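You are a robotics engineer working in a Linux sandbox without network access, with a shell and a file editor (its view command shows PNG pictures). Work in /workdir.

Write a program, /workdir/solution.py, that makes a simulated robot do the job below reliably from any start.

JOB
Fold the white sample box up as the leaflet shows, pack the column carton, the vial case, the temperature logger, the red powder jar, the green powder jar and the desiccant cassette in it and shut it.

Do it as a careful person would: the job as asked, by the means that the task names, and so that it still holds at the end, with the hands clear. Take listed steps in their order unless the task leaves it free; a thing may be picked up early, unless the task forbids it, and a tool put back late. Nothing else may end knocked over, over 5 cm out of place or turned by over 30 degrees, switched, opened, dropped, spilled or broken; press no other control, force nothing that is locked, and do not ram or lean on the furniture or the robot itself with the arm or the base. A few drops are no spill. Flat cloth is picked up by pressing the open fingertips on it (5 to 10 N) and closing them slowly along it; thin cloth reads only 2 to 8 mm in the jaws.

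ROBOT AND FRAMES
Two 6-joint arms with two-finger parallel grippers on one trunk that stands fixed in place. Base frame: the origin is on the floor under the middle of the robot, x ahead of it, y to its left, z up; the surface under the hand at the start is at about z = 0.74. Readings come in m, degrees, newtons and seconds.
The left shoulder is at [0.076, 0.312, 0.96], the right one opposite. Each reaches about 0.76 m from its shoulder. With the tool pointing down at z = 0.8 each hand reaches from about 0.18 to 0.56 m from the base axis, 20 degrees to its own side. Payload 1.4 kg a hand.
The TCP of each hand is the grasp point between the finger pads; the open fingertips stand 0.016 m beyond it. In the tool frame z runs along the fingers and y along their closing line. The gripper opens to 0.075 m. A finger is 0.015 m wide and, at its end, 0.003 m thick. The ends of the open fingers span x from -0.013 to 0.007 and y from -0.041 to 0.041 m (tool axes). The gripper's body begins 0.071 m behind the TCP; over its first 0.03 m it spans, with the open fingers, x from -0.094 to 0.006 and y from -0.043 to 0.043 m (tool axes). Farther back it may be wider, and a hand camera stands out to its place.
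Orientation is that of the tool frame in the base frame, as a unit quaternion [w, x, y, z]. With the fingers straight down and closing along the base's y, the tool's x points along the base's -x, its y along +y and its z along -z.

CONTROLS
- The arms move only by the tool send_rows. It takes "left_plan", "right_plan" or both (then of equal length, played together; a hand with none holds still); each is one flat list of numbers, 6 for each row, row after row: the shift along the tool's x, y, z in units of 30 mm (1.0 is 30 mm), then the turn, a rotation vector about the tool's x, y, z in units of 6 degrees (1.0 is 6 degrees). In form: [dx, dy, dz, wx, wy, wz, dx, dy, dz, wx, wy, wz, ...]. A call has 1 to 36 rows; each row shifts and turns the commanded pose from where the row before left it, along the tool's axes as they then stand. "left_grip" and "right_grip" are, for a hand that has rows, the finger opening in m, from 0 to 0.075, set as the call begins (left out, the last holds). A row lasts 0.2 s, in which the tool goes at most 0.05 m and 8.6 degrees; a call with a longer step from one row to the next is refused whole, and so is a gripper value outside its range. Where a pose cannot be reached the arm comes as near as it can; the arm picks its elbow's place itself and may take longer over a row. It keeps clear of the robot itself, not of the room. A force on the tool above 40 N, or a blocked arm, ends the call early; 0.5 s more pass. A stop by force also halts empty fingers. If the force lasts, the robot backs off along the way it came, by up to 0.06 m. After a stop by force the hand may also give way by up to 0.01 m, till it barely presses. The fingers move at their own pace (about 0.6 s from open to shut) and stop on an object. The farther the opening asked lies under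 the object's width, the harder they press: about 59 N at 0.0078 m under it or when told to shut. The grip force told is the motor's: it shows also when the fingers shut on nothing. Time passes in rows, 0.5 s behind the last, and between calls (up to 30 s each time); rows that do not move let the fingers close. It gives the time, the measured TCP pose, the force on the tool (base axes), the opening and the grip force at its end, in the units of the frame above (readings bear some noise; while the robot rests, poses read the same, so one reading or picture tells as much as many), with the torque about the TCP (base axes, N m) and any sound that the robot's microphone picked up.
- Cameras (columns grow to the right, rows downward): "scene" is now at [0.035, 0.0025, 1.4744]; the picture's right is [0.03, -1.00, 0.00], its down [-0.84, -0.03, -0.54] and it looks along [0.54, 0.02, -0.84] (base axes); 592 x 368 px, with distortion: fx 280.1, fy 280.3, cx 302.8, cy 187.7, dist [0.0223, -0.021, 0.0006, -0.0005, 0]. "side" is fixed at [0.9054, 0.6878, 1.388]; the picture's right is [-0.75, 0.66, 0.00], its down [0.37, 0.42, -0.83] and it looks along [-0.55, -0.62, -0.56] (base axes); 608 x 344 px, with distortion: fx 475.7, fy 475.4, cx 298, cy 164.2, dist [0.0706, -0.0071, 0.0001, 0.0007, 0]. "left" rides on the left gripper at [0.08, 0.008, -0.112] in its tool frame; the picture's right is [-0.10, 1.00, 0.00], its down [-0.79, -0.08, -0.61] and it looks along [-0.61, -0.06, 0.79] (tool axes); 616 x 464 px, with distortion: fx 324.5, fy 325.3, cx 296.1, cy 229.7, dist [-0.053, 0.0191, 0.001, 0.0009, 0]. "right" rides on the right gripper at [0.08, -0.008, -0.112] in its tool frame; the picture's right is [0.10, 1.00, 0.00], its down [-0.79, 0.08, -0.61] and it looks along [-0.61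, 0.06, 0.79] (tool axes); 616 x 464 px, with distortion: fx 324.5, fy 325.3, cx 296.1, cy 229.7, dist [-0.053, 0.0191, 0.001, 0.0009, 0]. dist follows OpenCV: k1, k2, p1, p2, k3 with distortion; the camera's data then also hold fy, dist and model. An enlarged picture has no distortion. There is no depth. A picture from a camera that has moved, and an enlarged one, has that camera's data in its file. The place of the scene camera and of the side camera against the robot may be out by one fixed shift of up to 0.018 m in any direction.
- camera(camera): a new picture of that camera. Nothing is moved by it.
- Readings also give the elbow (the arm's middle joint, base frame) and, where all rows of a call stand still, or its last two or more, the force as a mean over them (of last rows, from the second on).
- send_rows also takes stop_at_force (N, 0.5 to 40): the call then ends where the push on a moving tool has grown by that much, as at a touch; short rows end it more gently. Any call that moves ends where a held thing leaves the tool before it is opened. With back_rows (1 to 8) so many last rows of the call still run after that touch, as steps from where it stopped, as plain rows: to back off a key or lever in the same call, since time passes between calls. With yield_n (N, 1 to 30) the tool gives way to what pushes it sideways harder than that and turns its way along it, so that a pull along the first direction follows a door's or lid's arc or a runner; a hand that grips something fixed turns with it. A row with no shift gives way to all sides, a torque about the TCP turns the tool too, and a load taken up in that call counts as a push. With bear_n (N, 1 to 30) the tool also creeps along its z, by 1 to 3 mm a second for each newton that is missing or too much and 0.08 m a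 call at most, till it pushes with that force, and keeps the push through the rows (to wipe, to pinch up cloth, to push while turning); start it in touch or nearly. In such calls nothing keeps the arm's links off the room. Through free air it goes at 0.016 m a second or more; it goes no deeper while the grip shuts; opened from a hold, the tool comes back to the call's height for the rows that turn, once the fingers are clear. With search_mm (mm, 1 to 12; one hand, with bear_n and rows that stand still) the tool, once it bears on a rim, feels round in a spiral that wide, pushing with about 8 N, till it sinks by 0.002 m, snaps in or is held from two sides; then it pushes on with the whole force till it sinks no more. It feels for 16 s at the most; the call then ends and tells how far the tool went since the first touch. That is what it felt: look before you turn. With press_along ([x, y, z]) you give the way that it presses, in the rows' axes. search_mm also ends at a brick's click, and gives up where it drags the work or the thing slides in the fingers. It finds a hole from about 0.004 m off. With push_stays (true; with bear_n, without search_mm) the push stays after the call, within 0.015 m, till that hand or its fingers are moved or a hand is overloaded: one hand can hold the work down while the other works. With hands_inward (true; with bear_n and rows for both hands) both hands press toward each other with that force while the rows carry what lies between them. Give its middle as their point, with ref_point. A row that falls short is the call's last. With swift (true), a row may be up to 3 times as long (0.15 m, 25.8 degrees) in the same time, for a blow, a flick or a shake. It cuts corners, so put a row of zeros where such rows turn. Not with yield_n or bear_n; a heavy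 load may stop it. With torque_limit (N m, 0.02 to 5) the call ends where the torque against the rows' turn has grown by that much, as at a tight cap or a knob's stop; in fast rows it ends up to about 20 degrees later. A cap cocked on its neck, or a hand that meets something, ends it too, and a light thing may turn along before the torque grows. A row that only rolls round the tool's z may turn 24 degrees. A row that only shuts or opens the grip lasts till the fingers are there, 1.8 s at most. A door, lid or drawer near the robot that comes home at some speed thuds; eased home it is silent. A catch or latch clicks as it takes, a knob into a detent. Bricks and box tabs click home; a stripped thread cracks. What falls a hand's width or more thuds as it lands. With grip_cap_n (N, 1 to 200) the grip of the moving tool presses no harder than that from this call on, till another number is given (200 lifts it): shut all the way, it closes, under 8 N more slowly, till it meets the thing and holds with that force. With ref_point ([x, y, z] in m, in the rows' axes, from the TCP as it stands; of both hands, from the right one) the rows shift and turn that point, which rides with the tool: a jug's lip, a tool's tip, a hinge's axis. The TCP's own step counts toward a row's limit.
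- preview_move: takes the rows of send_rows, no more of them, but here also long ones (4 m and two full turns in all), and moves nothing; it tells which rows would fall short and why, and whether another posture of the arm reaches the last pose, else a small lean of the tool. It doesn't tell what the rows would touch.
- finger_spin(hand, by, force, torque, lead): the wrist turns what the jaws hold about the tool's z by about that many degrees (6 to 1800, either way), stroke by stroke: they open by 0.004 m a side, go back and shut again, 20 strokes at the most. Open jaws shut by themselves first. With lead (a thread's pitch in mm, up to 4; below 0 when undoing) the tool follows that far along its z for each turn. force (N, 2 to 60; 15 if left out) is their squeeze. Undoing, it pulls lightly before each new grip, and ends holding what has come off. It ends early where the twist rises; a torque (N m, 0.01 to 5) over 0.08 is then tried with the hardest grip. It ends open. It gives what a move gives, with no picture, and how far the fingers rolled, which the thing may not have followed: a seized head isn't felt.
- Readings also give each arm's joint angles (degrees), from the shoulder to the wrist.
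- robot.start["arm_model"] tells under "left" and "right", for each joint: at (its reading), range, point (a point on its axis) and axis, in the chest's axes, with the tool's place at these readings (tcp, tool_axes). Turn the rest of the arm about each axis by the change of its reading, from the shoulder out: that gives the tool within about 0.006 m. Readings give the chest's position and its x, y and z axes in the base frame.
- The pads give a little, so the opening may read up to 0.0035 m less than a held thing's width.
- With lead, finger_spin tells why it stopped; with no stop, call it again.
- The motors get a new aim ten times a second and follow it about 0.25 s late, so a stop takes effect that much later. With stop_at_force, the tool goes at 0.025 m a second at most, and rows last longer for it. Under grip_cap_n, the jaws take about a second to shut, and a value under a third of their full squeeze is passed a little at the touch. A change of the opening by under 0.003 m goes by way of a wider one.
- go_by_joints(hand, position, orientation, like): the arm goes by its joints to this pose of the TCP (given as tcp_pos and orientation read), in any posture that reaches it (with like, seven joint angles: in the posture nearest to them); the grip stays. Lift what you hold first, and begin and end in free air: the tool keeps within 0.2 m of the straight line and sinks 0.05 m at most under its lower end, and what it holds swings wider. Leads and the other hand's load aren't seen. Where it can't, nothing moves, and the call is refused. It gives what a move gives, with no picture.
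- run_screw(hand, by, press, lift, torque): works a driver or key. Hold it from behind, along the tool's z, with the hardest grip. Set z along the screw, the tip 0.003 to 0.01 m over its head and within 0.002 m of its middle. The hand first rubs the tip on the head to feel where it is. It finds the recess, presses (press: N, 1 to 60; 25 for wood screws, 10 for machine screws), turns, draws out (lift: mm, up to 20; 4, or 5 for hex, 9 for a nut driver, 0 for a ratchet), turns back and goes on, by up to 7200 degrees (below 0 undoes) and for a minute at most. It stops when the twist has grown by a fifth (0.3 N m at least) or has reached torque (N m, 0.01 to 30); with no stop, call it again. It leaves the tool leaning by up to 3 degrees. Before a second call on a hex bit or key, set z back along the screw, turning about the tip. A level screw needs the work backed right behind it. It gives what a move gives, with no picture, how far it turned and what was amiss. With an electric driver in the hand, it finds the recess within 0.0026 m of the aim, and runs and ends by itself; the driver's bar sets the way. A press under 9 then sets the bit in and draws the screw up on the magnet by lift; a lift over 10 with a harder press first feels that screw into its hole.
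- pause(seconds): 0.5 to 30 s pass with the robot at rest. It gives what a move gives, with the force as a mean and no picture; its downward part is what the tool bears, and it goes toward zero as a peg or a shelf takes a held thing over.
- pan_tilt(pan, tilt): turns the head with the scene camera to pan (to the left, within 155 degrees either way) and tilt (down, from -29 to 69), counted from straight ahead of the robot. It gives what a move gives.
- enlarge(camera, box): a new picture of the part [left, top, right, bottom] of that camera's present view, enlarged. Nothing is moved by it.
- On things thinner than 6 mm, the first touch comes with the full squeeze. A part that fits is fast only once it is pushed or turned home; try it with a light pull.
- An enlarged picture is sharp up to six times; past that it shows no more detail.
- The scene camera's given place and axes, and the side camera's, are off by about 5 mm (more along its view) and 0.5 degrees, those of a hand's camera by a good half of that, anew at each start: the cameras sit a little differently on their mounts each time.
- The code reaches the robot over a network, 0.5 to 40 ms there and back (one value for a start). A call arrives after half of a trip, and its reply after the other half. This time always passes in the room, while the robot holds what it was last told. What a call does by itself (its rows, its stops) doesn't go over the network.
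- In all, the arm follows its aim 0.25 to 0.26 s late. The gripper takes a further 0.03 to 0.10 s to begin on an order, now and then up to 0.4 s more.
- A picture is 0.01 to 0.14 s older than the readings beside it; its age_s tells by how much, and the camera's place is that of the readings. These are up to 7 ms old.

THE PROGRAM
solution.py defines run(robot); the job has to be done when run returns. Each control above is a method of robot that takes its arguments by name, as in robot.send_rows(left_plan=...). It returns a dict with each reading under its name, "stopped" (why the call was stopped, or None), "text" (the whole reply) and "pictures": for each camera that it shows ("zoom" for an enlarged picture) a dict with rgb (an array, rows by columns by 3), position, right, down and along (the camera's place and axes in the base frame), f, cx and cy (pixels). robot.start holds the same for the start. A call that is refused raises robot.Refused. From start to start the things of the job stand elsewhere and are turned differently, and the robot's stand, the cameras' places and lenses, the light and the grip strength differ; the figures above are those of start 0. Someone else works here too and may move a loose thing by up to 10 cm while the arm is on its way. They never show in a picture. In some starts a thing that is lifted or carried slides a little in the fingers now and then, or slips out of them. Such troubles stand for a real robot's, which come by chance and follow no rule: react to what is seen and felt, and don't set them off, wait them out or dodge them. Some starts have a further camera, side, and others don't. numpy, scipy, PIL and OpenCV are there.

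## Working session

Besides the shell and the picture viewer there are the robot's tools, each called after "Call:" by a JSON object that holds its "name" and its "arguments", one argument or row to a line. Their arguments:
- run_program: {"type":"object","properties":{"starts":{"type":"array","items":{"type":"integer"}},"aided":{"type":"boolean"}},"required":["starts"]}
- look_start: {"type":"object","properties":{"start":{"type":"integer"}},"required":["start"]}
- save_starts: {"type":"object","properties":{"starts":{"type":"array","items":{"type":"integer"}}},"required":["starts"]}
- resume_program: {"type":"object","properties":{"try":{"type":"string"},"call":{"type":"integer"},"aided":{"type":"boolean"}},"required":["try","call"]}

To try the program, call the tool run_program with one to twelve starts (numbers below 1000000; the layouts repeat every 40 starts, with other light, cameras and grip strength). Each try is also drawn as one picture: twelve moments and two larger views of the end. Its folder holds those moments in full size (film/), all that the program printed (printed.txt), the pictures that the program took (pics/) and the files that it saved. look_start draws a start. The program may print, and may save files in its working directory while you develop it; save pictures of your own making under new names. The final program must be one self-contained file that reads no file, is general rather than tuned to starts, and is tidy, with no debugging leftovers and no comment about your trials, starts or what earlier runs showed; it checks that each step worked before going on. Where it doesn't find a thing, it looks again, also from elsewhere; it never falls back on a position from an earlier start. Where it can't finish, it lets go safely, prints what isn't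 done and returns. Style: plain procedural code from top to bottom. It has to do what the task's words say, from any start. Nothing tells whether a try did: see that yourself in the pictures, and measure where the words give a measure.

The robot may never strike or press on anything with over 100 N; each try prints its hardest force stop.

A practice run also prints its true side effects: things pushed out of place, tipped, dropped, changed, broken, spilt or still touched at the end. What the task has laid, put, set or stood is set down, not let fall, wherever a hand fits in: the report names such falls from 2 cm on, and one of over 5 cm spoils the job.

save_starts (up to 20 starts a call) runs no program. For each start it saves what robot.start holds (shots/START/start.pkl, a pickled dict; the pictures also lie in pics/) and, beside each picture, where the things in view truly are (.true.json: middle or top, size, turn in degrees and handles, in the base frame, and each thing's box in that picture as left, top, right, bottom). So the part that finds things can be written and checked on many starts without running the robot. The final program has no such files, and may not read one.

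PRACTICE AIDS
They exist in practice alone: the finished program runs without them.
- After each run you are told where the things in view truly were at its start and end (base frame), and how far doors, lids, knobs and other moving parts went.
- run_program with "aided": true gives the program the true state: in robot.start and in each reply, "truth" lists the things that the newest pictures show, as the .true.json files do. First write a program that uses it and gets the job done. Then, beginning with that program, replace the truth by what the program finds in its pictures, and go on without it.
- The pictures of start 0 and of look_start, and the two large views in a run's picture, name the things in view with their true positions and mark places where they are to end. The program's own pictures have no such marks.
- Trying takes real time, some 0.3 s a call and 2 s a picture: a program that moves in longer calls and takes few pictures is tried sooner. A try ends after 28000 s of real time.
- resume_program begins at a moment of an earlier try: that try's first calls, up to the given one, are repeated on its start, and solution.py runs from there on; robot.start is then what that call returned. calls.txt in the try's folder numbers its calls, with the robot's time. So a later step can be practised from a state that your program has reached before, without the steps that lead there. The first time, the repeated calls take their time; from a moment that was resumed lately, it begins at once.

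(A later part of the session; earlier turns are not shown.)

```bash
cd /workdir; cat src/c_cam.py src/d_blank.py src/e_box.py src/f_table.py src/g_things.py
```

```text
# ---------------------------------------------------------------- cameras
# A view is a dict with a picture, its lens and the camera's true pose (columns: right, down, along).

def given_pose(picture):
    axes = np.array([picture['right'], picture['down'], picture['along']], float).T
    return np.array(picture['position']) * 1000, Rotation.from_matrix(axes).as_matrix()


def compose(a, b):
    return a[0] + a[1] @ b[0], a[1] @ b[1]


def invert(a):
    return -a[1].T @ a[0], a[1].T


def nudged(pose, change):
    """A pose shifted and turned along its own axes."""
    return compose(pose, (change[:3], turn(change[3:])))


def difference(a, b):
    """The change that takes pose a to pose b."""
    p, R = compose(invert(a), b)
    return np.concatenate([p, rotvec(R)])


def make_view(picture, pose):
    rgb = np.asarray(picture['rgb'])
    dist = picture.get('dist')
    return dict(rgb=rgb, gray=cv2.GaussianBlur(rgb.astype(np.float32).mean(2), (0, 0), 0.7), pose=pose,
                f=vec(picture['f'], picture.get('fy') or picture['f']), centre=vec(picture['cx'], picture['cy']),
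                dist=np.zeros(5) if dist is None else np.asarray(dist, float))


def hand_camera_pose(hand, tool, error=None):
    return nudged(compose(tool, state['mount'][hand]), state['mount_error'][hand] if error is None else error)


def hand_view(hand):
    picture = state['robot'].camera(camera=hand)['pictures'][hand]
    read = compose(given_pose(picture), invert(state['mount'][hand]))
    view = make_view(picture, hand_camera_pose(hand, to_true(hand, read)))
    view.update(hand=hand, read=read)
    return view


def scene_view(points=None):
    """The scene camera's picture, enlarged round some points if they are given."""
    if points is None:
        picture = state['robot'].camera(camera='scene')['pictures']['scene']
        view = state['scene'] = make_view(picture, nudged(given_pose(picture), state['scene_error']))
    else:
        height, width = state['scene']['gray'].shape
        pixels = project(state['scene'], points)
        low, high = pixels.min(0), pixels.max(0)
        half = np.minimum(max(high[0] - low[0], (high[1] - low[1]) * width / height) / 2 * vec(1, height / width), vec(width, height) / 2)
        middle = np.clip((low + high) / 2, half, vec(width, height) - half)
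        box = [int(v) for v in np.concatenate([middle - half, middle + half])]
        picture = state['robot'].enlarge(camera='scene', box=box)['pictures']['zoom']
        view = make_view(picture, nudged(given_pose(picture), state['scene_error']))
    view['given'] = given_pose(picture)
    return view


def project(view, points, pose=None):
    at, axes = view['pose'] if pose is None else pose
    local = (np.asarray(points, float) - at) @ axes
    depth = np.maximum(local[..., 2], 10)
    x, y = np.clip(local[..., 0] / depth, -3, 3), np.clip(local[..., 1] / depth, -3, 3)
    k1, k2, p1, p2, k3 = view['dist']
    r2 = np.minimum(x * x + y * y, 2.5)
    gain = 1 + r2 * (k1 + r2 * (k2 + r2 * k3))
    bent = np.stack([x * gain + 2 * p1 * x * y + p2 * (r2 + 2 * x * x), y * gain + p1 * (r2 + 2 * y * y) + 2 * p2 * x * y], -1)
    return view['centre'] + view['f'] * bent


def overhead(view, image, corner, shape, size, height):
    """An image of the view laid flat on the level plane at `height`: rows run along x, columns along y."""
    rows, columns = np.mgrid[:shape[0], :shape[1]]
    points = np.stack([corner[0] + rows * size, corner[1] + columns * size, np.full(shape, height)], -1)
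    pixels = project(view, points).astype(np.float32)
    limit = vec(image.shape[1], image.shape[0]) - 2
    seen = np.all((pixels > 1) & (pixels < limit), -1) & ((points - view['pose'][0]) @ view['pose'][1][:, 2] > 30)
    return cv2.remap(image, pixels[..., 0], pixels[..., 1], cv2.INTER_LINEAR, borderMode=cv2.BORDER_REPLICATE), seen


# ---------------------------------------------------------------- the flat blank
# Box frame: the origin is on the table under the middle of the bottom, +y points to the front wall.

CARD = 2.6
OUTLINE = [[(0, 186.7), (39, 186.7)], [(40, 189.7), (72, 189.7)], [(73, 186.7), (96.2, 186.7), (99.1, 141.4)],
           [(105, 142.2), (138.1, 142.2), (148.1, 122.1), (148.1, 85)], [(150, 84.6), (150, -84.6)],
           [(148.1, -85), (148.1, -121), (138, -140.9), (105, -140.9)],
           [(109.2, -146.1), (125, -163.2), (137.4, -186.6), (137.4, -278.3), (98.1, -293.8)],
           [(92.1, -302.2), (80.8, -340.4), (0, -340.4)]]


def box_pose(place):
    """The box frame for a place (x, y, turn)."""
    return vec(place[0], place[1], TABLE), turn(Z * place[2])


def outline_points(step):
    """Points on the top edge of the flat blank, and the outward normals there."""
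    points, normals = [], []
    for line in OUTLINE:
        for a, b in zip(np.array(line[:-1], float), np.array(line[1:], float)):
            along = unit(b - a)
            for s in np.arange(3, norm(b - a) - 2, step):
                for side in (1, -1):
                    x, y = a + along * s
                    points.append((side * x, y, CARD))
                    normals.append((-side * along[1], along[0], 0))
    return np.array(points), np.array(normals)


def match_blank(view, middle, spread, turns, size):
    """The place of the flat blank that best fits a picture's edges, and the share of its outline that was found."""
    points, normals = outline_points(size)
    pad = int(380 / size)
    count = np.ceil(np.asarray(spread) / size).astype(int)
    corner = np.asarray(middle[:2], float) - (count + pad) * size
    flat, seen = overhead(view, view['gray'], corner, tuple(2 * (count + pad) + 1), size, TABLE + CARD)
    flat = cv2.GaussianBlur(np.log(np.maximum(flat, 70)), (0, 0), 1.2)
    slope = np.stack(np.gradient(flat), -1)
    slope *= (cv2.erode(seen.astype(np.uint8), np.ones((7, 7))) / (np.linalg.norm(slope, axis=-1) + 0.02))[..., None]
    best = (-1, None)
    for angle in turns:
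        R = turn(Z * angle)
        score = np.zeros(2 * count + 1, np.float32)
        for (i, j), normal in zip(np.round(points @ R.T / size)[:, :2].astype(int) + pad, (normals @ R.T)[:, :2]):
            score -= slope[i:i + score.shape[0], j:j + score.shape[1]] @ normal
        peak = np.unravel_index(np.argmax(score), score.shape)
        if score[peak] > best[0]:
            best = score[peak], vec(*(corner + (np.array(peak) + pad) * size), angle)
    return best[1], best[0] / len(points)


def outline_edges(view, pose, points, normals, reach):
    """Where the picture steps from card to table near the projected outline."""
    pixels = project(view, points, pose)
    along = project(view, points + np.cross(normals, Z), pose) - pixels
    across = np.stack([along[:, 1], -along[:, 0]], 1) / (np.linalg.norm(along, axis=1)[:, None] + 1e-9)
    across *= np.sign(np.sum(across * (project(view, points + normals, pose) - pixels), 1))[:, None]
    steps = np.arange(-reach - 3, reach + 3.01, 0.5)
    probes = pixels[:, None] + steps[None, :, None] * across[:, None]
    levels = map_coordinates(view['gray'], [probes[..., 1], probes[..., 0]], order=1, mode='nearest')
    drop = levels[:, :-2] - levels[:, 2:]
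    drop[:, :6] = drop[:, -6:] = 0
    i, k = np.arange(len(points)), np.clip(np.argmax(drop, 1), 6, drop.shape[1] - 7)
    a, b, c = drop[i, k - 1], drop[i, k], drop[i, k + 1]
    offset = steps[k + 1] + 0.5 * np.clip(0.5 * (a - c) / np.minimum(a - 2 * b + c, -1e-6), -1, 1)
    inside, outside = levels[i, k - 4], levels[i, k + 7]
    found = np.all((pixels > 4) & (pixels < np.array(view['gray'].shape[::-1]) - 5), 1) & ((points - pose[0]) @ pose[1][:, 2] > 50)
    found &= (b > 0.04 * inside) & (outside > 0.4 * inside) & (inside > 110)
    return pixels + offset[:, None] * across, across, found


def sight_blank(view, place, reaches=(12, 8, 5, 3, 2)):
    """The camera's pose in the box frame from the blank's outline, its information matrix, and the count of fitting points."""
    points, normals = outline_points(4)
    first = compose(invert(box_pose(place)), view['pose'])
    prior = np.diag(1 / vec(20, 20, 20, 4, 4, 4) ** 2)
    change = np.zeros(6)
    for reach in np.repeat(reaches, 2):
        edges, across, found = outline_edges(view, nudged(first, change), points, normals, reach)
        scale = max(reach / 4, 0.5)

        def miss(x):
            return np.sum((project(view, points[found], nudged(first, x)) - edges[found]) * across[found], 1)

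        for _ in range(4):
            r = miss(change)
            J = np.stack([(miss(change + e * 0.01) - r) / 0.01 for e in np.eye(6)], 1)
            weight = 1 / (1 + (r / scale) ** 2) ** 2 / scale ** 2
            information = J.T @ (J * weight[:, None]) + prior
            change = change - np.linalg.solve(information, J.T @ (weight * r) + prior @ change)
    return nudged(first, change), information, int(np.sum(np.abs(r) < 1))


def find_blank():
    """Look for the blank with the scene camera."""
    for head in ((-12, 60), (-30, 55), (10, 55)):
        state['reply'] = state['robot'].pan_tilt(pan=head[0], tilt=head[1])
        place, share = match_blank(scene_view(), (430, -170), (220, 300), range(-60, 61, 3), 5)
        if share > 0.3:
            return place
    raise Trouble('the flat box was not found')


def blank_corners(place):
    p, R = box_pose(place)
    return p + np.array([(x, y, 0) for x in (-170, 170) for y in (210, -360)]) @ R.T


def adjust(sightings, place):
    """Fit the arms' errors, the hand cameras' mounts and the blank's place to sightings of the blank."""
    spread = np.concatenate([vec(1.2, 0.8, 0.8, 2, 2, 3.5), vec(2, 2, 4, 0.4, 0.4, 0.3), vec(4, 4, 4)] * 2 + [vec(25, 25, 3)])
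    usual = {hand: inverse(hand, (vec(400, -250 * MIRROR[hand], 830), DOWN))[0] for hand in HANDS}
    joints = [inverse(view['hand'], view['read'])[0] for view, _, _ in sightings]
    joints = [q + sag(sighting[0]['hand'], q) for q, sighting in zip(joints, sightings)]
    roots = [np.linalg.cholesky(np.linalg.inv(np.linalg.inv(information) * 2 + np.diag(vec(0.5, 0.5, 0.5, 0.12, 0.12, 0.12) ** 2))).T
             for _, _, information in sightings]

    def unpack(x):
        return {hand: (own[:6], own[6:12], own[12:] + forward(hand, usual[hand])[0] - forward(hand, usual[hand] + own[:6])[0])
                for hand, own in zip(HANDS, (x[:15], x[15:30]))}

    def misses(x):
        errors, out = unpack(x), []
        for (view, seen, _), q, root in zip(sightings, joints, roots):
            offsets, mount, base = errors[view['hand']]
            p, R = forward(view['hand'], q + offsets)
            camera = hand_camera_pose(view['hand'], (p + base, R), mount)
            out.append(root @ difference(seen, compose(invert(box_pose(place + x[30:])), camera)))
        return np.concatenate(out + [x / spread])

    fit = least_squares(misses, np.zeros(33), loss='soft_l1', f_scale=2, x_scale=spread, xtol=1e-4, ftol=1e-4)
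    for hand, errors in unpack(fit.x).items():
        state['offsets'][hand], state['mount_error'][hand], state['base_error'][hand] = errors
    return place + fit.x[30:], np.linalg.norm(fit.fun[:-33].reshape(-1, 6), axis=1)


def looking_pose(hand, target, R, distance):
    """The tool's pose, turned as R, whose camera sees the target above the fingertips."""
    return target - R @ unit(vec(-0.3, 0, 0.95)) * distance - R @ state['mount'][hand][0], R


def survey(place):
    """Pictures of the blank from several postures of each arm."""
    postures = {'right': [(-25, -10, -60, 0, -170), (-5, 15, 20, -40, -120), (5, -15, -70, 20, -110), (0, -35, 0, 70, -60), (30, 0, 0, 0, 40),
                          (25, -20, 60, 20, 90), (0, -10, 80, 30, 110)],
                'left': [(-15, -10, -120, -10, 100), (-30, -5, -85, 0, 20), (-50, -10, -100, 0, 0), (-20, -25, -30, 40, 90), (-45, 10, -20, -20, 80),
                         (-35, -20, 10, 40, 70)]}
    views = []
    p, B = box_pose(place)
    for hand in ('right', 'left'):
        for lean_x, lean_y, spin, x, y in postures[hand]:
            R = turn(X * lean_x) @ turn(Y * lean_y) @ turn(Z * spin) @ DOWN
            pose = looking_pose(hand, p + B @ vec(x, y, 0), R, 290)
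            pose[0][0] = max(pose[0][0], 290)
            pose[0][2] = max(pose[0][2], TABLE + 100)
            toward = unit((ARM_BASE[hand] - pose[0]) * vec(1, 1, 0))
            options = [(pose[0] + toward * back, R) for back in range(0, 121, 20)]
            pose = next((option for option in options if reachable(hand, [option], 6)), None)
            if pose is not None and swing(hand, pose, rest=2, grip=75):
                views.append(hand_view(hand))
        park(hand)
    return views


def sighting(view, place, spread):
    """Find the blank's outline in a hand camera's picture, up to `spread` mm from where it is expected."""
    view['pose'] = hand_camera_pose(view['hand'], to_true(view['hand'], view['read']))
    turns = 2 * np.arange(-(spread // 10), spread // 10 + 1)
    rough, _ = match_blank(view, place, (spread, spread), place[2] + turns, 3)
    seen, information, count = sight_blank(view, rough)
    return (view, seen, information), count


def calibrate(views, guess):
    """Learn the true errors of the arms and of their cameras. Gives the blank's place and the sightings that agree."""
    place, sightings = guess, []
    for hand in ('right', 'left'):
        own = [view for view in views if view['hand'] == hand]
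        first = sorted((sighting(view, place, 60) for view in own), key=lambda found: -found[1])
        sightings += [found for found, count in first[:3] if count > 100]
        if sightings:
            place, _ = adjust(sightings, guess)
    for limit in (12, 6):
        sightings = [found for found, count in (sighting(view, place, 20) for view in views) if count > 80]
        if not sightings:
            break
        place, misses = adjust(sightings, guess)
        sightings = [found for found, miss in zip(sightings, misses) if miss < limit]
    if sightings:
        place, _ = adjust(sightings, guess)
    return place, sightings


# ---------------------------------------------------------------- the box as hinged panels

SIDES = {'near': -1, 'far': 1}


def both_halves(half):
    return half + [(-x, y) for x, y in half[::-1]]


def panel_table():
    """For each panel: its parent, a point of its crease, the way outward from it, and its outline in the flat blank."""
    panels = {'bottom': (None, (0, 0), (0, 1), both_halves([(101.5, -86.6), (101.5, 86.6)])),
              'front wall': ('bottom', (0, 86.6), (0, 1), both_halves([(103, 86.6), (103, 134.6)])),
              'wall top': ('front wall', (0, 134.6), (0, 1), both_halves([(103, 134.6), (99.1, 141.4)])),
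              'inner wall': ('wall top', (0, 141.4), (0, 1),
                             both_halves([(99.1, 141.4), (96.2, 186.7), (73, 186.7), (72, 189.7), (40, 189.7), (39, 186.7)])),
              'back wall': ('bottom', (0, -86.6), (0, -1), both_halves([(103, -86.6), (103, -135.1)])),
              'lid': ('back wall', (0, -135.1), (0, -1), both_halves([(98.2, -135.1), (98.2, -297.4)])),
              'lid flap': ('lid', (0, -297.4), (0, -1), both_halves([(92.1, -297.4), (92.1, -302.2), (80.8, -340.4)]))}
    for side, s in SIDES.items():
        for name, parent, crease, out, outline in (
                ('wall', 'bottom', (101.5, 0), (1, 0), [(101.5, -83.1), (150, -83.1), (150, 83.1), (101.5, 83.1)]),
                ('front ear', side + ' wall', (126.5, 83.1), (0, 1), [(105, 83.1), (148.1, 83.1), (148.1, 122.1), (138.1, 142.2), (105, 142.2)]),
                ('back ear', side + ' wall', (126.5, -83.1), (0, -1), [(105, -83.1), (148.1, -83.1), (148.1, -121), (138, -140.9), (105, -140.9)]),
                ('wing', 'lid', (98.2, -232), (1, 0), [(98.2, -143), (109.2, -146.1), (125, -163.2), (137.4, -186.6), (137.4, -278.3), (98.2, -293.8)])):
            panels[side + ' ' + name] = parent, (s * crease[0], crease[1]), (s * out[0], out[1]), [(s * x, y) for x, y in outline]
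    return {name: (parent, vec(*crease, CARD / 2), vec(*out, 0), np.array([(x, y, CARD / 2) for x, y in outline]))
            for name, (parent, crease, out, outline) in panels.items()}


PANELS = panel_table()


def panel_pose(name, place=None, angles=None):
    """The pose that takes a panel's points in the flat blank to where they are now."""
    parent, crease, out, _ = PANELS[name]
    if parent is None:
        return box_pose(state['place'] if place is None else place)
    R = turn(np.cross(out, Z) * (state['angles'] if angles is None else angles)[name])
    return compose(panel_pose(parent, place, angles), (crease - R @ crease, R))


def on_box(*point):
    p, B = box_pose(state['place'])
    return p + B @ vec(*point)


def box_axes():
    return box_pose(state['place'])[1]


def panel_corners(name, place=None):
    p, R = panel_pose(name, place)
    return p + PANELS[name][3] @ R.T


# ---------------------------------------------------------------- the free part of the table

MAP_CORNER, MAP_SHAPE, MAP_STEP = vec(60, -760), (190, 290), 4


def map_points():
    rows, columns = np.mgrid[:MAP_SHAPE[0], :MAP_SHAPE[1]]
    return np.stack([MAP_CORNER[0] + rows * MAP_STEP, MAP_CORNER[1] + columns * MAP_STEP, np.full(MAP_SHAPE, TABLE)], -1)


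def behind_robot(view, points):
    """Which points the robot hides from a camera."""
    eye = view['pose'][0]
    rays = points - eye
    rays = rays / np.linalg.norm(rays, axis=-1, keepdims=True)
    hidden = (eye + rays * (PLATE[1][2] - eye[2]) / rays[..., 2:])[..., 0] < PLATE[1][0]
    for hand in HANDS:
        shoulder, elbow = chain(hand, inverse(hand, where(hand))[0])[1][1:3]
        for *middle, radius in list(arm_spheres(hand, where(hand), 75)) + [(*shoulder, 60), (*elbow, 55)]:
            hidden |= np.linalg.norm(np.cross(middle - eye, rays), axis=-1) < radius + 12
    return hidden


def map_table(view):
    """Note the table's near edge, and how far each spot is from anything but the box."""
    flat, seen = overhead(view, cv2.GaussianBlur(view['rgb'].astype(np.float32), (0, 0), 0.8), MAP_CORNER, MAP_SHAPE, MAP_STEP, TABLE)
    seen &= ~behind_robot(view, map_points())
    card = np.zeros(MAP_SHAPE, np.uint8)
    for name in PANELS:
        cv2.fillPoly(card, [np.round((panel_corners(name)[:, :2] - MAP_CORNER) / MAP_STEP)[:, ::-1].astype(np.int32)], 1)
    apart = cv2.distanceTransform(1 - card, cv2.DIST_L2, 3) * MAP_STEP
    levels = np.log(flat + 5)
    change = levels - np.median(levels[seen & (apart > 12) & (apart < 40)], axis=0)
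    light, tint = change.mean(-1), np.ptp(change, axis=-1)
    first_seen = np.argmax(seen.any(1))
    seen &= apart > 14
    band = np.abs(map_points()[0, :, 1] - state['place'][1] + 100) < 250
    off = (seen & ((light < -0.45) | (tint > 0.1)))[:, band].sum(1) > 0.6 * np.maximum(seen[:, band].sum(1), 10)
    off[int((state['place'][0] - 100 - MAP_CORNER[0]) / MAP_STEP):] = False
    last = np.flatnonzero(off).max(initial=first_seen - 3)
    sharp = cv2.morphologyEx(light, cv2.MORPH_GRADIENT, np.ones((3, 3))) > 0.17
    other = (seen & (sharp | (tint > 0.12) | (light > 0.42))).astype(np.uint8)
    other[:last + 6] = 0
    _, labels, sizes, _ = cv2.connectedComponentsWithStats(other)
    other &= sizes[labels, cv2.CC_STAT_AREA] > 25
    state['table edge'] = MAP_CORNER[0] + (last + 1) * MAP_STEP
    state['free'] = cv2.distanceTransform(1 - other, cv2.DIST_L2, 3) * MAP_STEP


def free_round(points):
    """The least distance from some points to anything else on the table."""
    cells = (np.atleast_2d(points)[:, :2] - MAP_CORNER) / MAP_STEP
    return map_coordinates(state['free'], cells.T, order=1, mode='constant').min()


# ---------------------------------------------------------------- the things to pack
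# For each: its length, width and height, its place on the box's bottom (where it lies along y), and its hue in degrees.

GOODS = {'column carton': ((115, 28, 20), (67, -8), 217), 'vial case': ((66, 42, 20), (15, -41), 26),
         'temperature logger': ((58, 24, 17), (20, 31), 52), 'red powder jar': ((36, 36, 21), (-44, -52), 0),
         'green powder jar': ((36, 36, 21), (-60, -7), 135), 'desiccant cassette': ((50, 34, 18), (-22, 34), 272)}


def thing_corners(found):
    """Points round a thing's coloured part; of a jar, that is its cap."""
    length, width, height = found['size']
    if length == width:
        corners = [(width / 2 * cos(a), width / 2 * sin(a), z) for a in range(0, 360, 20) for z in (height - 10, height)]
    else:
        corners = [(x * length / 2, y * width / 2, z) for x in (-1, 1) for y in (-1, 1) for z in (0, height)]
    return found['foot'] + np.array(corners) @ turn(Z * found['heading']).T
```

```bash
cd /workdir; cat src/h_shift.py src/i_crease.py src/j_ears.py
```

```text
# ---------------------------------------------------------------- moving the box to where a step has room

def wall_pose(name, side, height, place):
    """The tool astride a side wall, its fingertips `height` mm up the wall."""
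    p, R = panel_pose(name, place, {name: max(state['angles'][name], 80)})
    _, point, out, _ = PANELS[name]
    up, inward = R @ out, R @ Z
    axes = np.array([np.cross(side * inward, -up), side * inward, -up]).T
    return p + R @ point + up * height - axes @ TIP, axes


def bottom_pose(spot, spin, height, place):
    """The open fingertips `height` mm over a spot of the box's bottom."""
    p, B = box_pose(place)
    R = B @ turn(Z * spin) @ DOWN
    return p + B @ vec(*spot, CARD + height) - R @ TIP, R


def best_hold(places):
    """A way to take the box along through some places: the poses above and along the way, whether a wall is gripped, and the margin."""
    holds = [([wall_pose(side + ' wall', way, height, place) for height, place in [(95, places[0])] + [(26, place) for place in places]], True)
             for side in SIDES if state['angles'][side + ' wall'] > 70 for way in (1, -1)]
    if state['angles']['front wall'] < 20:
        holds += [([bottom_pose((x, -30), spin, height, place) for height, place in [(80, places[0])] + [(0, place) for place in places]], False)
                  for x in (0, -40, 40) for spin in (0, 45)]
    poses, gripped = first_fit(holds, lambda hold: room('right', hold[0], 40))
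    return poses, gripped, room('right', poses, 40)


def places_to(goal):
    return [state['place'] + (goal - state['place']) * t for t in np.linspace(0, 1, 5)]


def shift_box(goal):
    """Slide the box to a new place, by a wall or with the fingertips pressed on its bottom."""
    (above, *way), gripped, _ = best_hold(places_to(goal))
    if gripped:
        if swing('right', above, grip=36, grip_cap_n=200) and arrive('right', way[0], step=20, within=2) and set_grip('right', 0, grip_cap_n=25):
            glide('right', way[1:], step=10, swivel=3)
        set_grip('right', 36, rows=2, grip_cap_n=200)
    elif swing('right', above, grip=75, grip_cap_n=200) and glide('right', [raised(way[0], 8), way[0]], [np.zeros(3), -Z * 6], step=12):
        ahead = unit(way[-1][0] - way[0][0] + Z * 1e-3) * 2
        glide('right', way[1:], -Z * 6 + ahead, step=7, swivel=2)
    lift_off('right', 75)
    look()


def box_free(place):
    """How far the box, at some place, is from the other things."""
    outlines = [panel_corners(name, place) for name in PANELS]
    points = np.vstack([a + (np.roll(a, 1, 0) - a) * t for a in outlines for t in (0, 0.25, 0.5, 0.75)])
    return free_round(points[points[:, 0] > state['table edge']])


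def on_table(*points):
    """How far some points keep from the table's edge and from other things."""
    return min(np.min(np.array(points)[:, 0]) - state['table edge'] + 6, free_round(np.array(points)) + 6)


def make_room(margin, needed=10):
    """Move the box, if need be, to a place where `margin()` is good."""
    def worth(place):
        now = state['place']
        weight = box_pose(place)[0] + box_pose(place)[1] @ vec(0, -75, 0)
        value = min(min(weight[0], place[0]) - state['table edge'] - 40, box_free(place) + 6)
        if value > 0:
            state['place'] = place
            value = min(value, margin())
            state['place'] = now
        if value > 0:
            way = places_to(place)
            value = min(value, best_hold(way)[2] + 10, 20 * (min(box_free(between) for between in way[1:-1]) - min(box_free(now), 4) + 2))
        return value - 0.02 * cost(place)

    def cost(place):
        return norm((place - state['place']) * vec(1, 0.7, 3))

    for _ in range(3):
        if margin() >= needed:
            return
        places = [vec(x, y, angle) for x in range(320, 501, 12) for y in range(-380, 41, 28) for angle in range(-32, 33, 8)]
        places = sorted(places, key=cost)[:1200]
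        goal = first_fit(places, lambda place: worth(place) + 0.02 * min(cost(place), 100), needed + 7)
        log('  make room', round(margin()), goal, round(worth(goal)))
        if worth(goal) < margin() + 1:
            return
        shift_box(goal)


# ---------------------------------------------------------------- creasing a flap with one hand
# One finger pins the card behind the crease, the other catches the flap's edge; the hand rolls and closes.
# A crease springs back to a fixed share of the angle that it was held at.

WIDTH = {'near wall': 48.5, 'far wall': 48.5, 'near wing': 39.2, 'far wing': 39.2, 'lid flap': 43.0, 'inner wall': 45.3, 'front wall': 56.3}
SPRING_BACK = 0.58


def flap_angle(name):
    return state['angles'][name] + (state['angles']['wall top'] if name == 'inner wall' else 0)


def crease_at(name, side, along):
    _, point, out, _ = PANELS[name]
    out = box_axes() @ out
    axis = np.cross(out, Z)
    return dict(name=name, hinge=on_box(point[0], point[1], CARD) + axis * along, out=out, axis=axis, side=side, width=WIDTH[name],
                angle=flap_angle(name), upright=np.array([np.cross(side * out, -Z), side * out, -Z]).T)


def bite_pose(crease, pin, width, roll, lift=0):
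    """The pose with one fingertip `pin` mm behind the crease."""
    R = turn(crease['axis'] * roll) @ crease['upright']
    return crease['hinge'] - crease['out'] * pin + Z * lift - R @ vec(-3, -crease['side'] * width / 2, 16), R


def bite_room(crease):
    spots = [crease['hinge'] - crease['out'] * 25]
    if crease['angle'] < 13:
        spots.append(crease['hinge'] + crease['out'] * (crease['width'] + 6))
    steps = (45, 75, 0), (15, 55, 36), (5, 60, -2), (25, 8, 32), (20, 75, 0, 80)
    support = on_table(*spots)
    return support if support < 0 else min(support, room('right', [bite_pose(crease, *step) for step in steps]) - 8)


def best_crease(name):
    """The place along a crease, and the way round of the hand, that leave the arm room."""
    shifts = (25, 10) if name in ('inner wall', 'front wall') else (0, -22, 22)
    return first_fit([crease_at(name, side, -along * side) for along in shifts for side in (1, -1)], bite_room, 17)


def bite_now(crease):
    """The present distance of the pin behind the crease, the opening and the roll."""
    p, R = where('right')
    width = opening('right')
    pin = (crease['hinge'] - p - R @ vec(0, -crease['side'] * width / 2, 16)) @ crease['out']
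    return pin, width, atan2(R[:, 2] @ crease['out'], -R[2, 2])


def bear(crease, steps, press, inward=0.28, share=1, **options):
    """Go through (pin, opening, roll) steps while the pin bears down.
    `inward` is the push away from the flap and `share` the load on the pin, both as parts of the whole."""
    def load(pose, width, press, inward):
        full = wrench(pose[1], -Z - crease['out'] * inward, vec(0, -crease['side'] * (width / 2 + 1.5) * share, 16)) * press
        bend = np.abs(inverse('right', loaded('right', pose, full))[0] - inverse('right', pose)[0]).max()
        return full * min(1, 24 / bend)

    poses = [bite_pose(crease, *step) for step in steps]
    loads = [load(pose, step[1], press, inward) for pose, step in zip(poses, steps)]
    # A call may only end with the arm trailing its aim by a modest way.
    ends = [load(poses[-1], steps[-1][1], press * part, inward * way) for part, way in ((1, 1), (1, 0.7), (1, 0.4), (1, 0), (0.8, 0), (0.6, 0))]
    last = first_fit(ends, lambda end: 44 + 3.3 * norm(end[:3]) - norm(loaded('right', poses[-1], end)[0] - poses[-1][0]), 0)
    rows = glide_rows('right', poses, loads, options.pop('step', 4), options.pop('swivel', 3))
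    rows += rows[-1:] * options.pop('rest', 0)
    if last is not ends[0]:
        rows += plan('right', [loaded('right', poses[-1], last)], 30, start=to_true('right', rows[-1]))
        state['push']['right'] = last
    return send({'right': rows}, {'right': options.pop('grip', None)}, **options)


def straddle(crease, pin):
    """Set the open jaws down astride the flap."""
    high, first = 15 + crease['width'] * sin(min(crease['angle'], 90)), pin
    if crease['name'] == 'front wall':
        high, first = high + 48, pin - 5 - max(48 * cos(crease['angle'] + flap_angle('inner wall')), 0)
    way = [bite_pose(crease, first, 75, -2, high), bite_pose(crease, first, 75, -2, max(high - 30, 12)), bite_pose(crease, pin, 75, -2, 7)]
    return (swing('right', bite_pose(crease, first, 75, -2, max(high, 75)), grip=75, grip_cap_n=200)
            and glide('right', way, step=15, swivel=7, rest=0) and bear(crease, [(pin, 75, -2)], 6, 0, 0, step=3))


def widest_pin(crease):
    """How far behind the crease the pin may stand with the other finger still beyond the flap's edge."""
    return 69 - crease['width'] * cos(crease['angle']) - 1.3 * sin(crease['angle'])


def roll_up(crease, rolls, press):
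    """Roll about the pin with the flap's edge held in the jaws."""
    def span(pin, roll):
        rise = crease['width'] * sin(crease['angle']) + pin * sin(roll)
        return pin * cos(roll) + np.sqrt(max(crease['width'] ** 2 - rise ** 2, 0))

    for start, end in zip(rolls[:-1], rolls[1:]):
        pin, width, _ = bite_now(crease)
        steps = [(pin, max(width + span(pin, roll) - span(pin, start), 3), roll) for roll in np.linspace(start, end, 4)[1:]]
        if not bear(crease, steps, press, rest=1):
            return False
        trace(crease, 'roll')
    return True


def jaw_opening(crease, pin, roll, angle):
    """The opening at which the free finger holds the flap at an angle."""
    if angle < 90 + roll:
        width = min(crease['width'], 49.5)
        return (pin + width * cos(angle) + 1.5 * sin(angle)) * cos(roll) + (width * sin(angle) - 1.3) * sin(roll)
    slope = -sin(angle) / cos(angle)
    return (0.4 + slope * pin) / (sin(roll) + slope * cos(roll))


def let_go(crease):
    pin, width, roll = bite_now(crease)
    if width < 66 and not state['lost']['right']:
        bear(crease, [(pin, 75, roll)], 10, 0, step=9, grip=75, grip_cap_n=200)
    if crease['name'] == 'front wall' and state['angles']['inner wall'] > 40:
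        way = (pin + 2, 75, roll, 4), (max(pin, 25), 75, roll * 0.8, 25), (25, 75, roll * 0.3, 85), (25, 75, 0, 115)
    else:
        way = (pin, 75, roll, 3), (pin, 75, roll * 0.6, 25), (min(pin, 25), 75, 0, 80)
    glide('right', [bite_pose(crease, *step) for step in way], step=14, swivel=7, grip=75, grip_cap_n=200, rest=0)
    regain('right')


def lift_flap(crease):
    """Raise a flap that lies flat."""
    pin = 68 - crease['width'] * cos(crease['angle'])
    if straddle(crease, pin) and bear(crease, [(pin, 68, -2)], 6, 0, 0, grip=0, grip_cap_n=5, rest=3):
        pin, width, _ = bite_now(crease)
        if width > crease['width'] - 6 and bear(crease, [(pin, width, -2.5)], 24, share=0.5) and set_grip('right', 0, rows=2, grip_cap_n=16):
            trace(crease, 'firm')
            roll_up(crease, (-2, 16, 34), 24)


def tip_flap(crease, target):
    """Turn a partly raised flap over to an angle."""
    pin = widest_pin(crease)
    stop = jaw_opening(crease, pin - 3, 25, target - 18)
    if not (straddle(crease, pin) and bear(crease, [(pin, 75, -2)], 22, share=0.8)
            and bear(crease, [(pin, 67, -2)], 22, share=0.8, grip=stop, grip_cap_n=12, rest=2) and roll_up(crease, (-2, 15, 30), 22)):
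        return
    for _ in range(4):
        pin, width, _ = bite_now(crease)
        last = jaw_opening(crease, pin - 1, 30, target)
        goal = min(max(width - 18, last), 72)
        cap = 13 if width > jaw_opening(crease, pin, 30, 62) else 30
        if not bear(crease, [(pin, goal, 30)], 22 if cap < 20 else 18, 0.25, rest=1, grip=goal, grip_cap_n=cap):
            return
        trace(crease, 'draw')
        if opening('right') < last + 2.5:
            set_grip('right', None, rows=16)
            return
        if opening('right') > width - 3:
            return


def overbend_flap(crease, target):
    """Bend a standing flap far over and keep it there a while, so that it springs back to upright."""
    def step(angle, most):
        pin, radius = bite_now(crease)[0], 0.68 * crease['width']
        roll = min(atan2(radius * sin(angle), pin + radius * cos(angle)), most)
        return pin, min(jaw_opening(crease, pin, roll, angle), 73), roll

    pin = min(widest_pin(crease) + 1, crease['width'] + 15)
    if not (straddle(crease, pin) and bear(crease, [(pin, 75, -2), (pin, 75, 10)], 18, 0.15, swivel=5)):
        return
    press, share = (25, -0.5) if crease['name'] in ('near wall', 'far wall') else (18, 0)
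    stages = [(77, 26, 18, 0.22, 1, 0), (112, 27, 18, 0.2, 1, 0), (target - 20, 28, 18, 0.15, 0.5, 0), (target - 8, 25, press, 0.08, 0, 1)]
    stages = [stage for stage in stages if crease['angle'] + 7 < stage[0] < target and (stage[0] in (77, 112) or stage[0] > 120)]
    for angle, roll, press, inward, share, rest in stages + [(target, 20 if target > 135 else 28, press, 0.08, share, 26)]:
        goal = step(angle, roll)
        if not bear(crease, [goal], press, inward, share, rest=rest, grip=goal[1], grip_cap_n=40):
            return
        trace(crease, 'flat %d o%.0f r%.0f' % (angle, goal[1], goal[2]))


def crease_flap(name, rest, good, fair):
    """Work a flap until it stands by itself at about `rest` degrees; `good` is enough, and `fair` will do after some tries."""
    target, bends = rest / SPRING_BACK, 0
    for _ in range(10):
        if flap_angle(name) >= (good if bends < 3 else fair):
            return
        make_room(lambda: bite_room(best_crease(name)))
        crease = best_crease(name)
        trace(crease, '-- ' + name)
        if crease['angle'] < 13:
            lift_flap(crease)
        elif crease['angle'] < 45:
            tip_flap(crease, min(target, 124))
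        else:
            overbend_flap(crease, min(target + 4 * bends, 172))
            bends += 1
        let_go(crease)
        look(name)
    if flap_angle(name) < fair:
        raise Trouble('the %s would not stay up' % name)


# ---------------------------------------------------------------- the ears

EARS = ('near', 'front'), ('near', 'back'), ('far', 'back'), ('far', 'front')


def ear_name(ear):
    return '%s %s ear' % ear


def ear_pose(ear, way, angle, height=26, lead=0):
    """The tool astride an ear that is turned by `angle`. `way` tells whether the fingers' straight edge faces the ear's end or its crease;
    `lead` turns the tool further than the ear."""
    name, wall = ear_name(ear), ear[0] + ' wall'
    p, R = panel_pose(name, angles={name: angle, wall: 85})
    out, up = PANELS[name][2], X * SIDES[ear[0]]
    axes = panel_pose(name, angles={name: angle + lead, wall: 85})[1] @ np.array([way * out, np.cross(-up, way * out), -up]).T
    return p + R @ (up * (101.5 + height) + out * (83.1 + 41 + way * 9) + Z * CARD / 2) - axes @ TIP, axes


def ear_room(ear, way, lead):
    start = state['angles'][ear_name(ear)]
    return room('right', [ear_pose(ear, way, start, 85, lead), ear_pose(ear, way, 150), ear_pose(ear, way, 70), ear_pose(ear, way, start, 26, lead)], 10)


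def best_ear_grip(ear):
    return first_fit([(way, lead) for lead in (0, 12, 24) for way in (-1, 1)], lambda grip: ear_room(ear, *grip), 8)


def turn_ear(ear):
    """Clamp an ear and turn it far round its crease, bearing down through it so that the box stays put."""
    start = state['angles'][ear_name(ear)]
    foot = on_box(SIDES[ear[0]] * 101.5, 15 if ear[1] == 'front' else -15, 0)
    way, lead = best_ear_grip(ear)

    def turn_to(angles, press, **options):
        poses = [ear_pose(ear, way, angle) for angle in angles]
        return glide('right', poses, [wrench(R, -Z * press, R.T @ (foot - p)) for p, R in poses], step=10, swivel=7.5, **options)

    if (swing('right', ear_pose(ear, way, start, 85, lead), grip=40, grip_cap_n=200)
            and glide('right', [ear_pose(ear, way, start, 26, lead)], step=15, rest=0) and set_grip('right', 0, rows=4, grip_cap_n=55)
            and turn_to([start + lead], 7) and turn_to(np.linspace(start + lead, 148, 10)[1:], 7, rest=25)):
        turn_to((130, 110, 90), 5, rest=0)
    p, R = where('right')
    glide('right', [(p, R), (p, R), (p - R[:, 2] * 65, R)], step=12, grip=25, grip_cap_n=200, rest=0)
    regain('right')


def fold_ears():
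    for _ in range(3):
        for ear in EARS:
            todo = [other for other in EARS if state['angles'][ear_name(other)] < 78]
            if ear in todo:
                if ear_room(ear, *best_ear_grip(ear)) < 5:
                    make_room(lambda: least(ear_room(other, *best_ear_grip(other)) for other in todo), 5)
                    make_room(lambda: ear_room(ear, *best_ear_grip(ear)), 5)
                turn_ear(ear)
                look(ear_name(ear))
    if min(state['angles'][ear_name(ear)] for ear in EARS) < 68:
        raise Trouble('the ears would not stay in')
```

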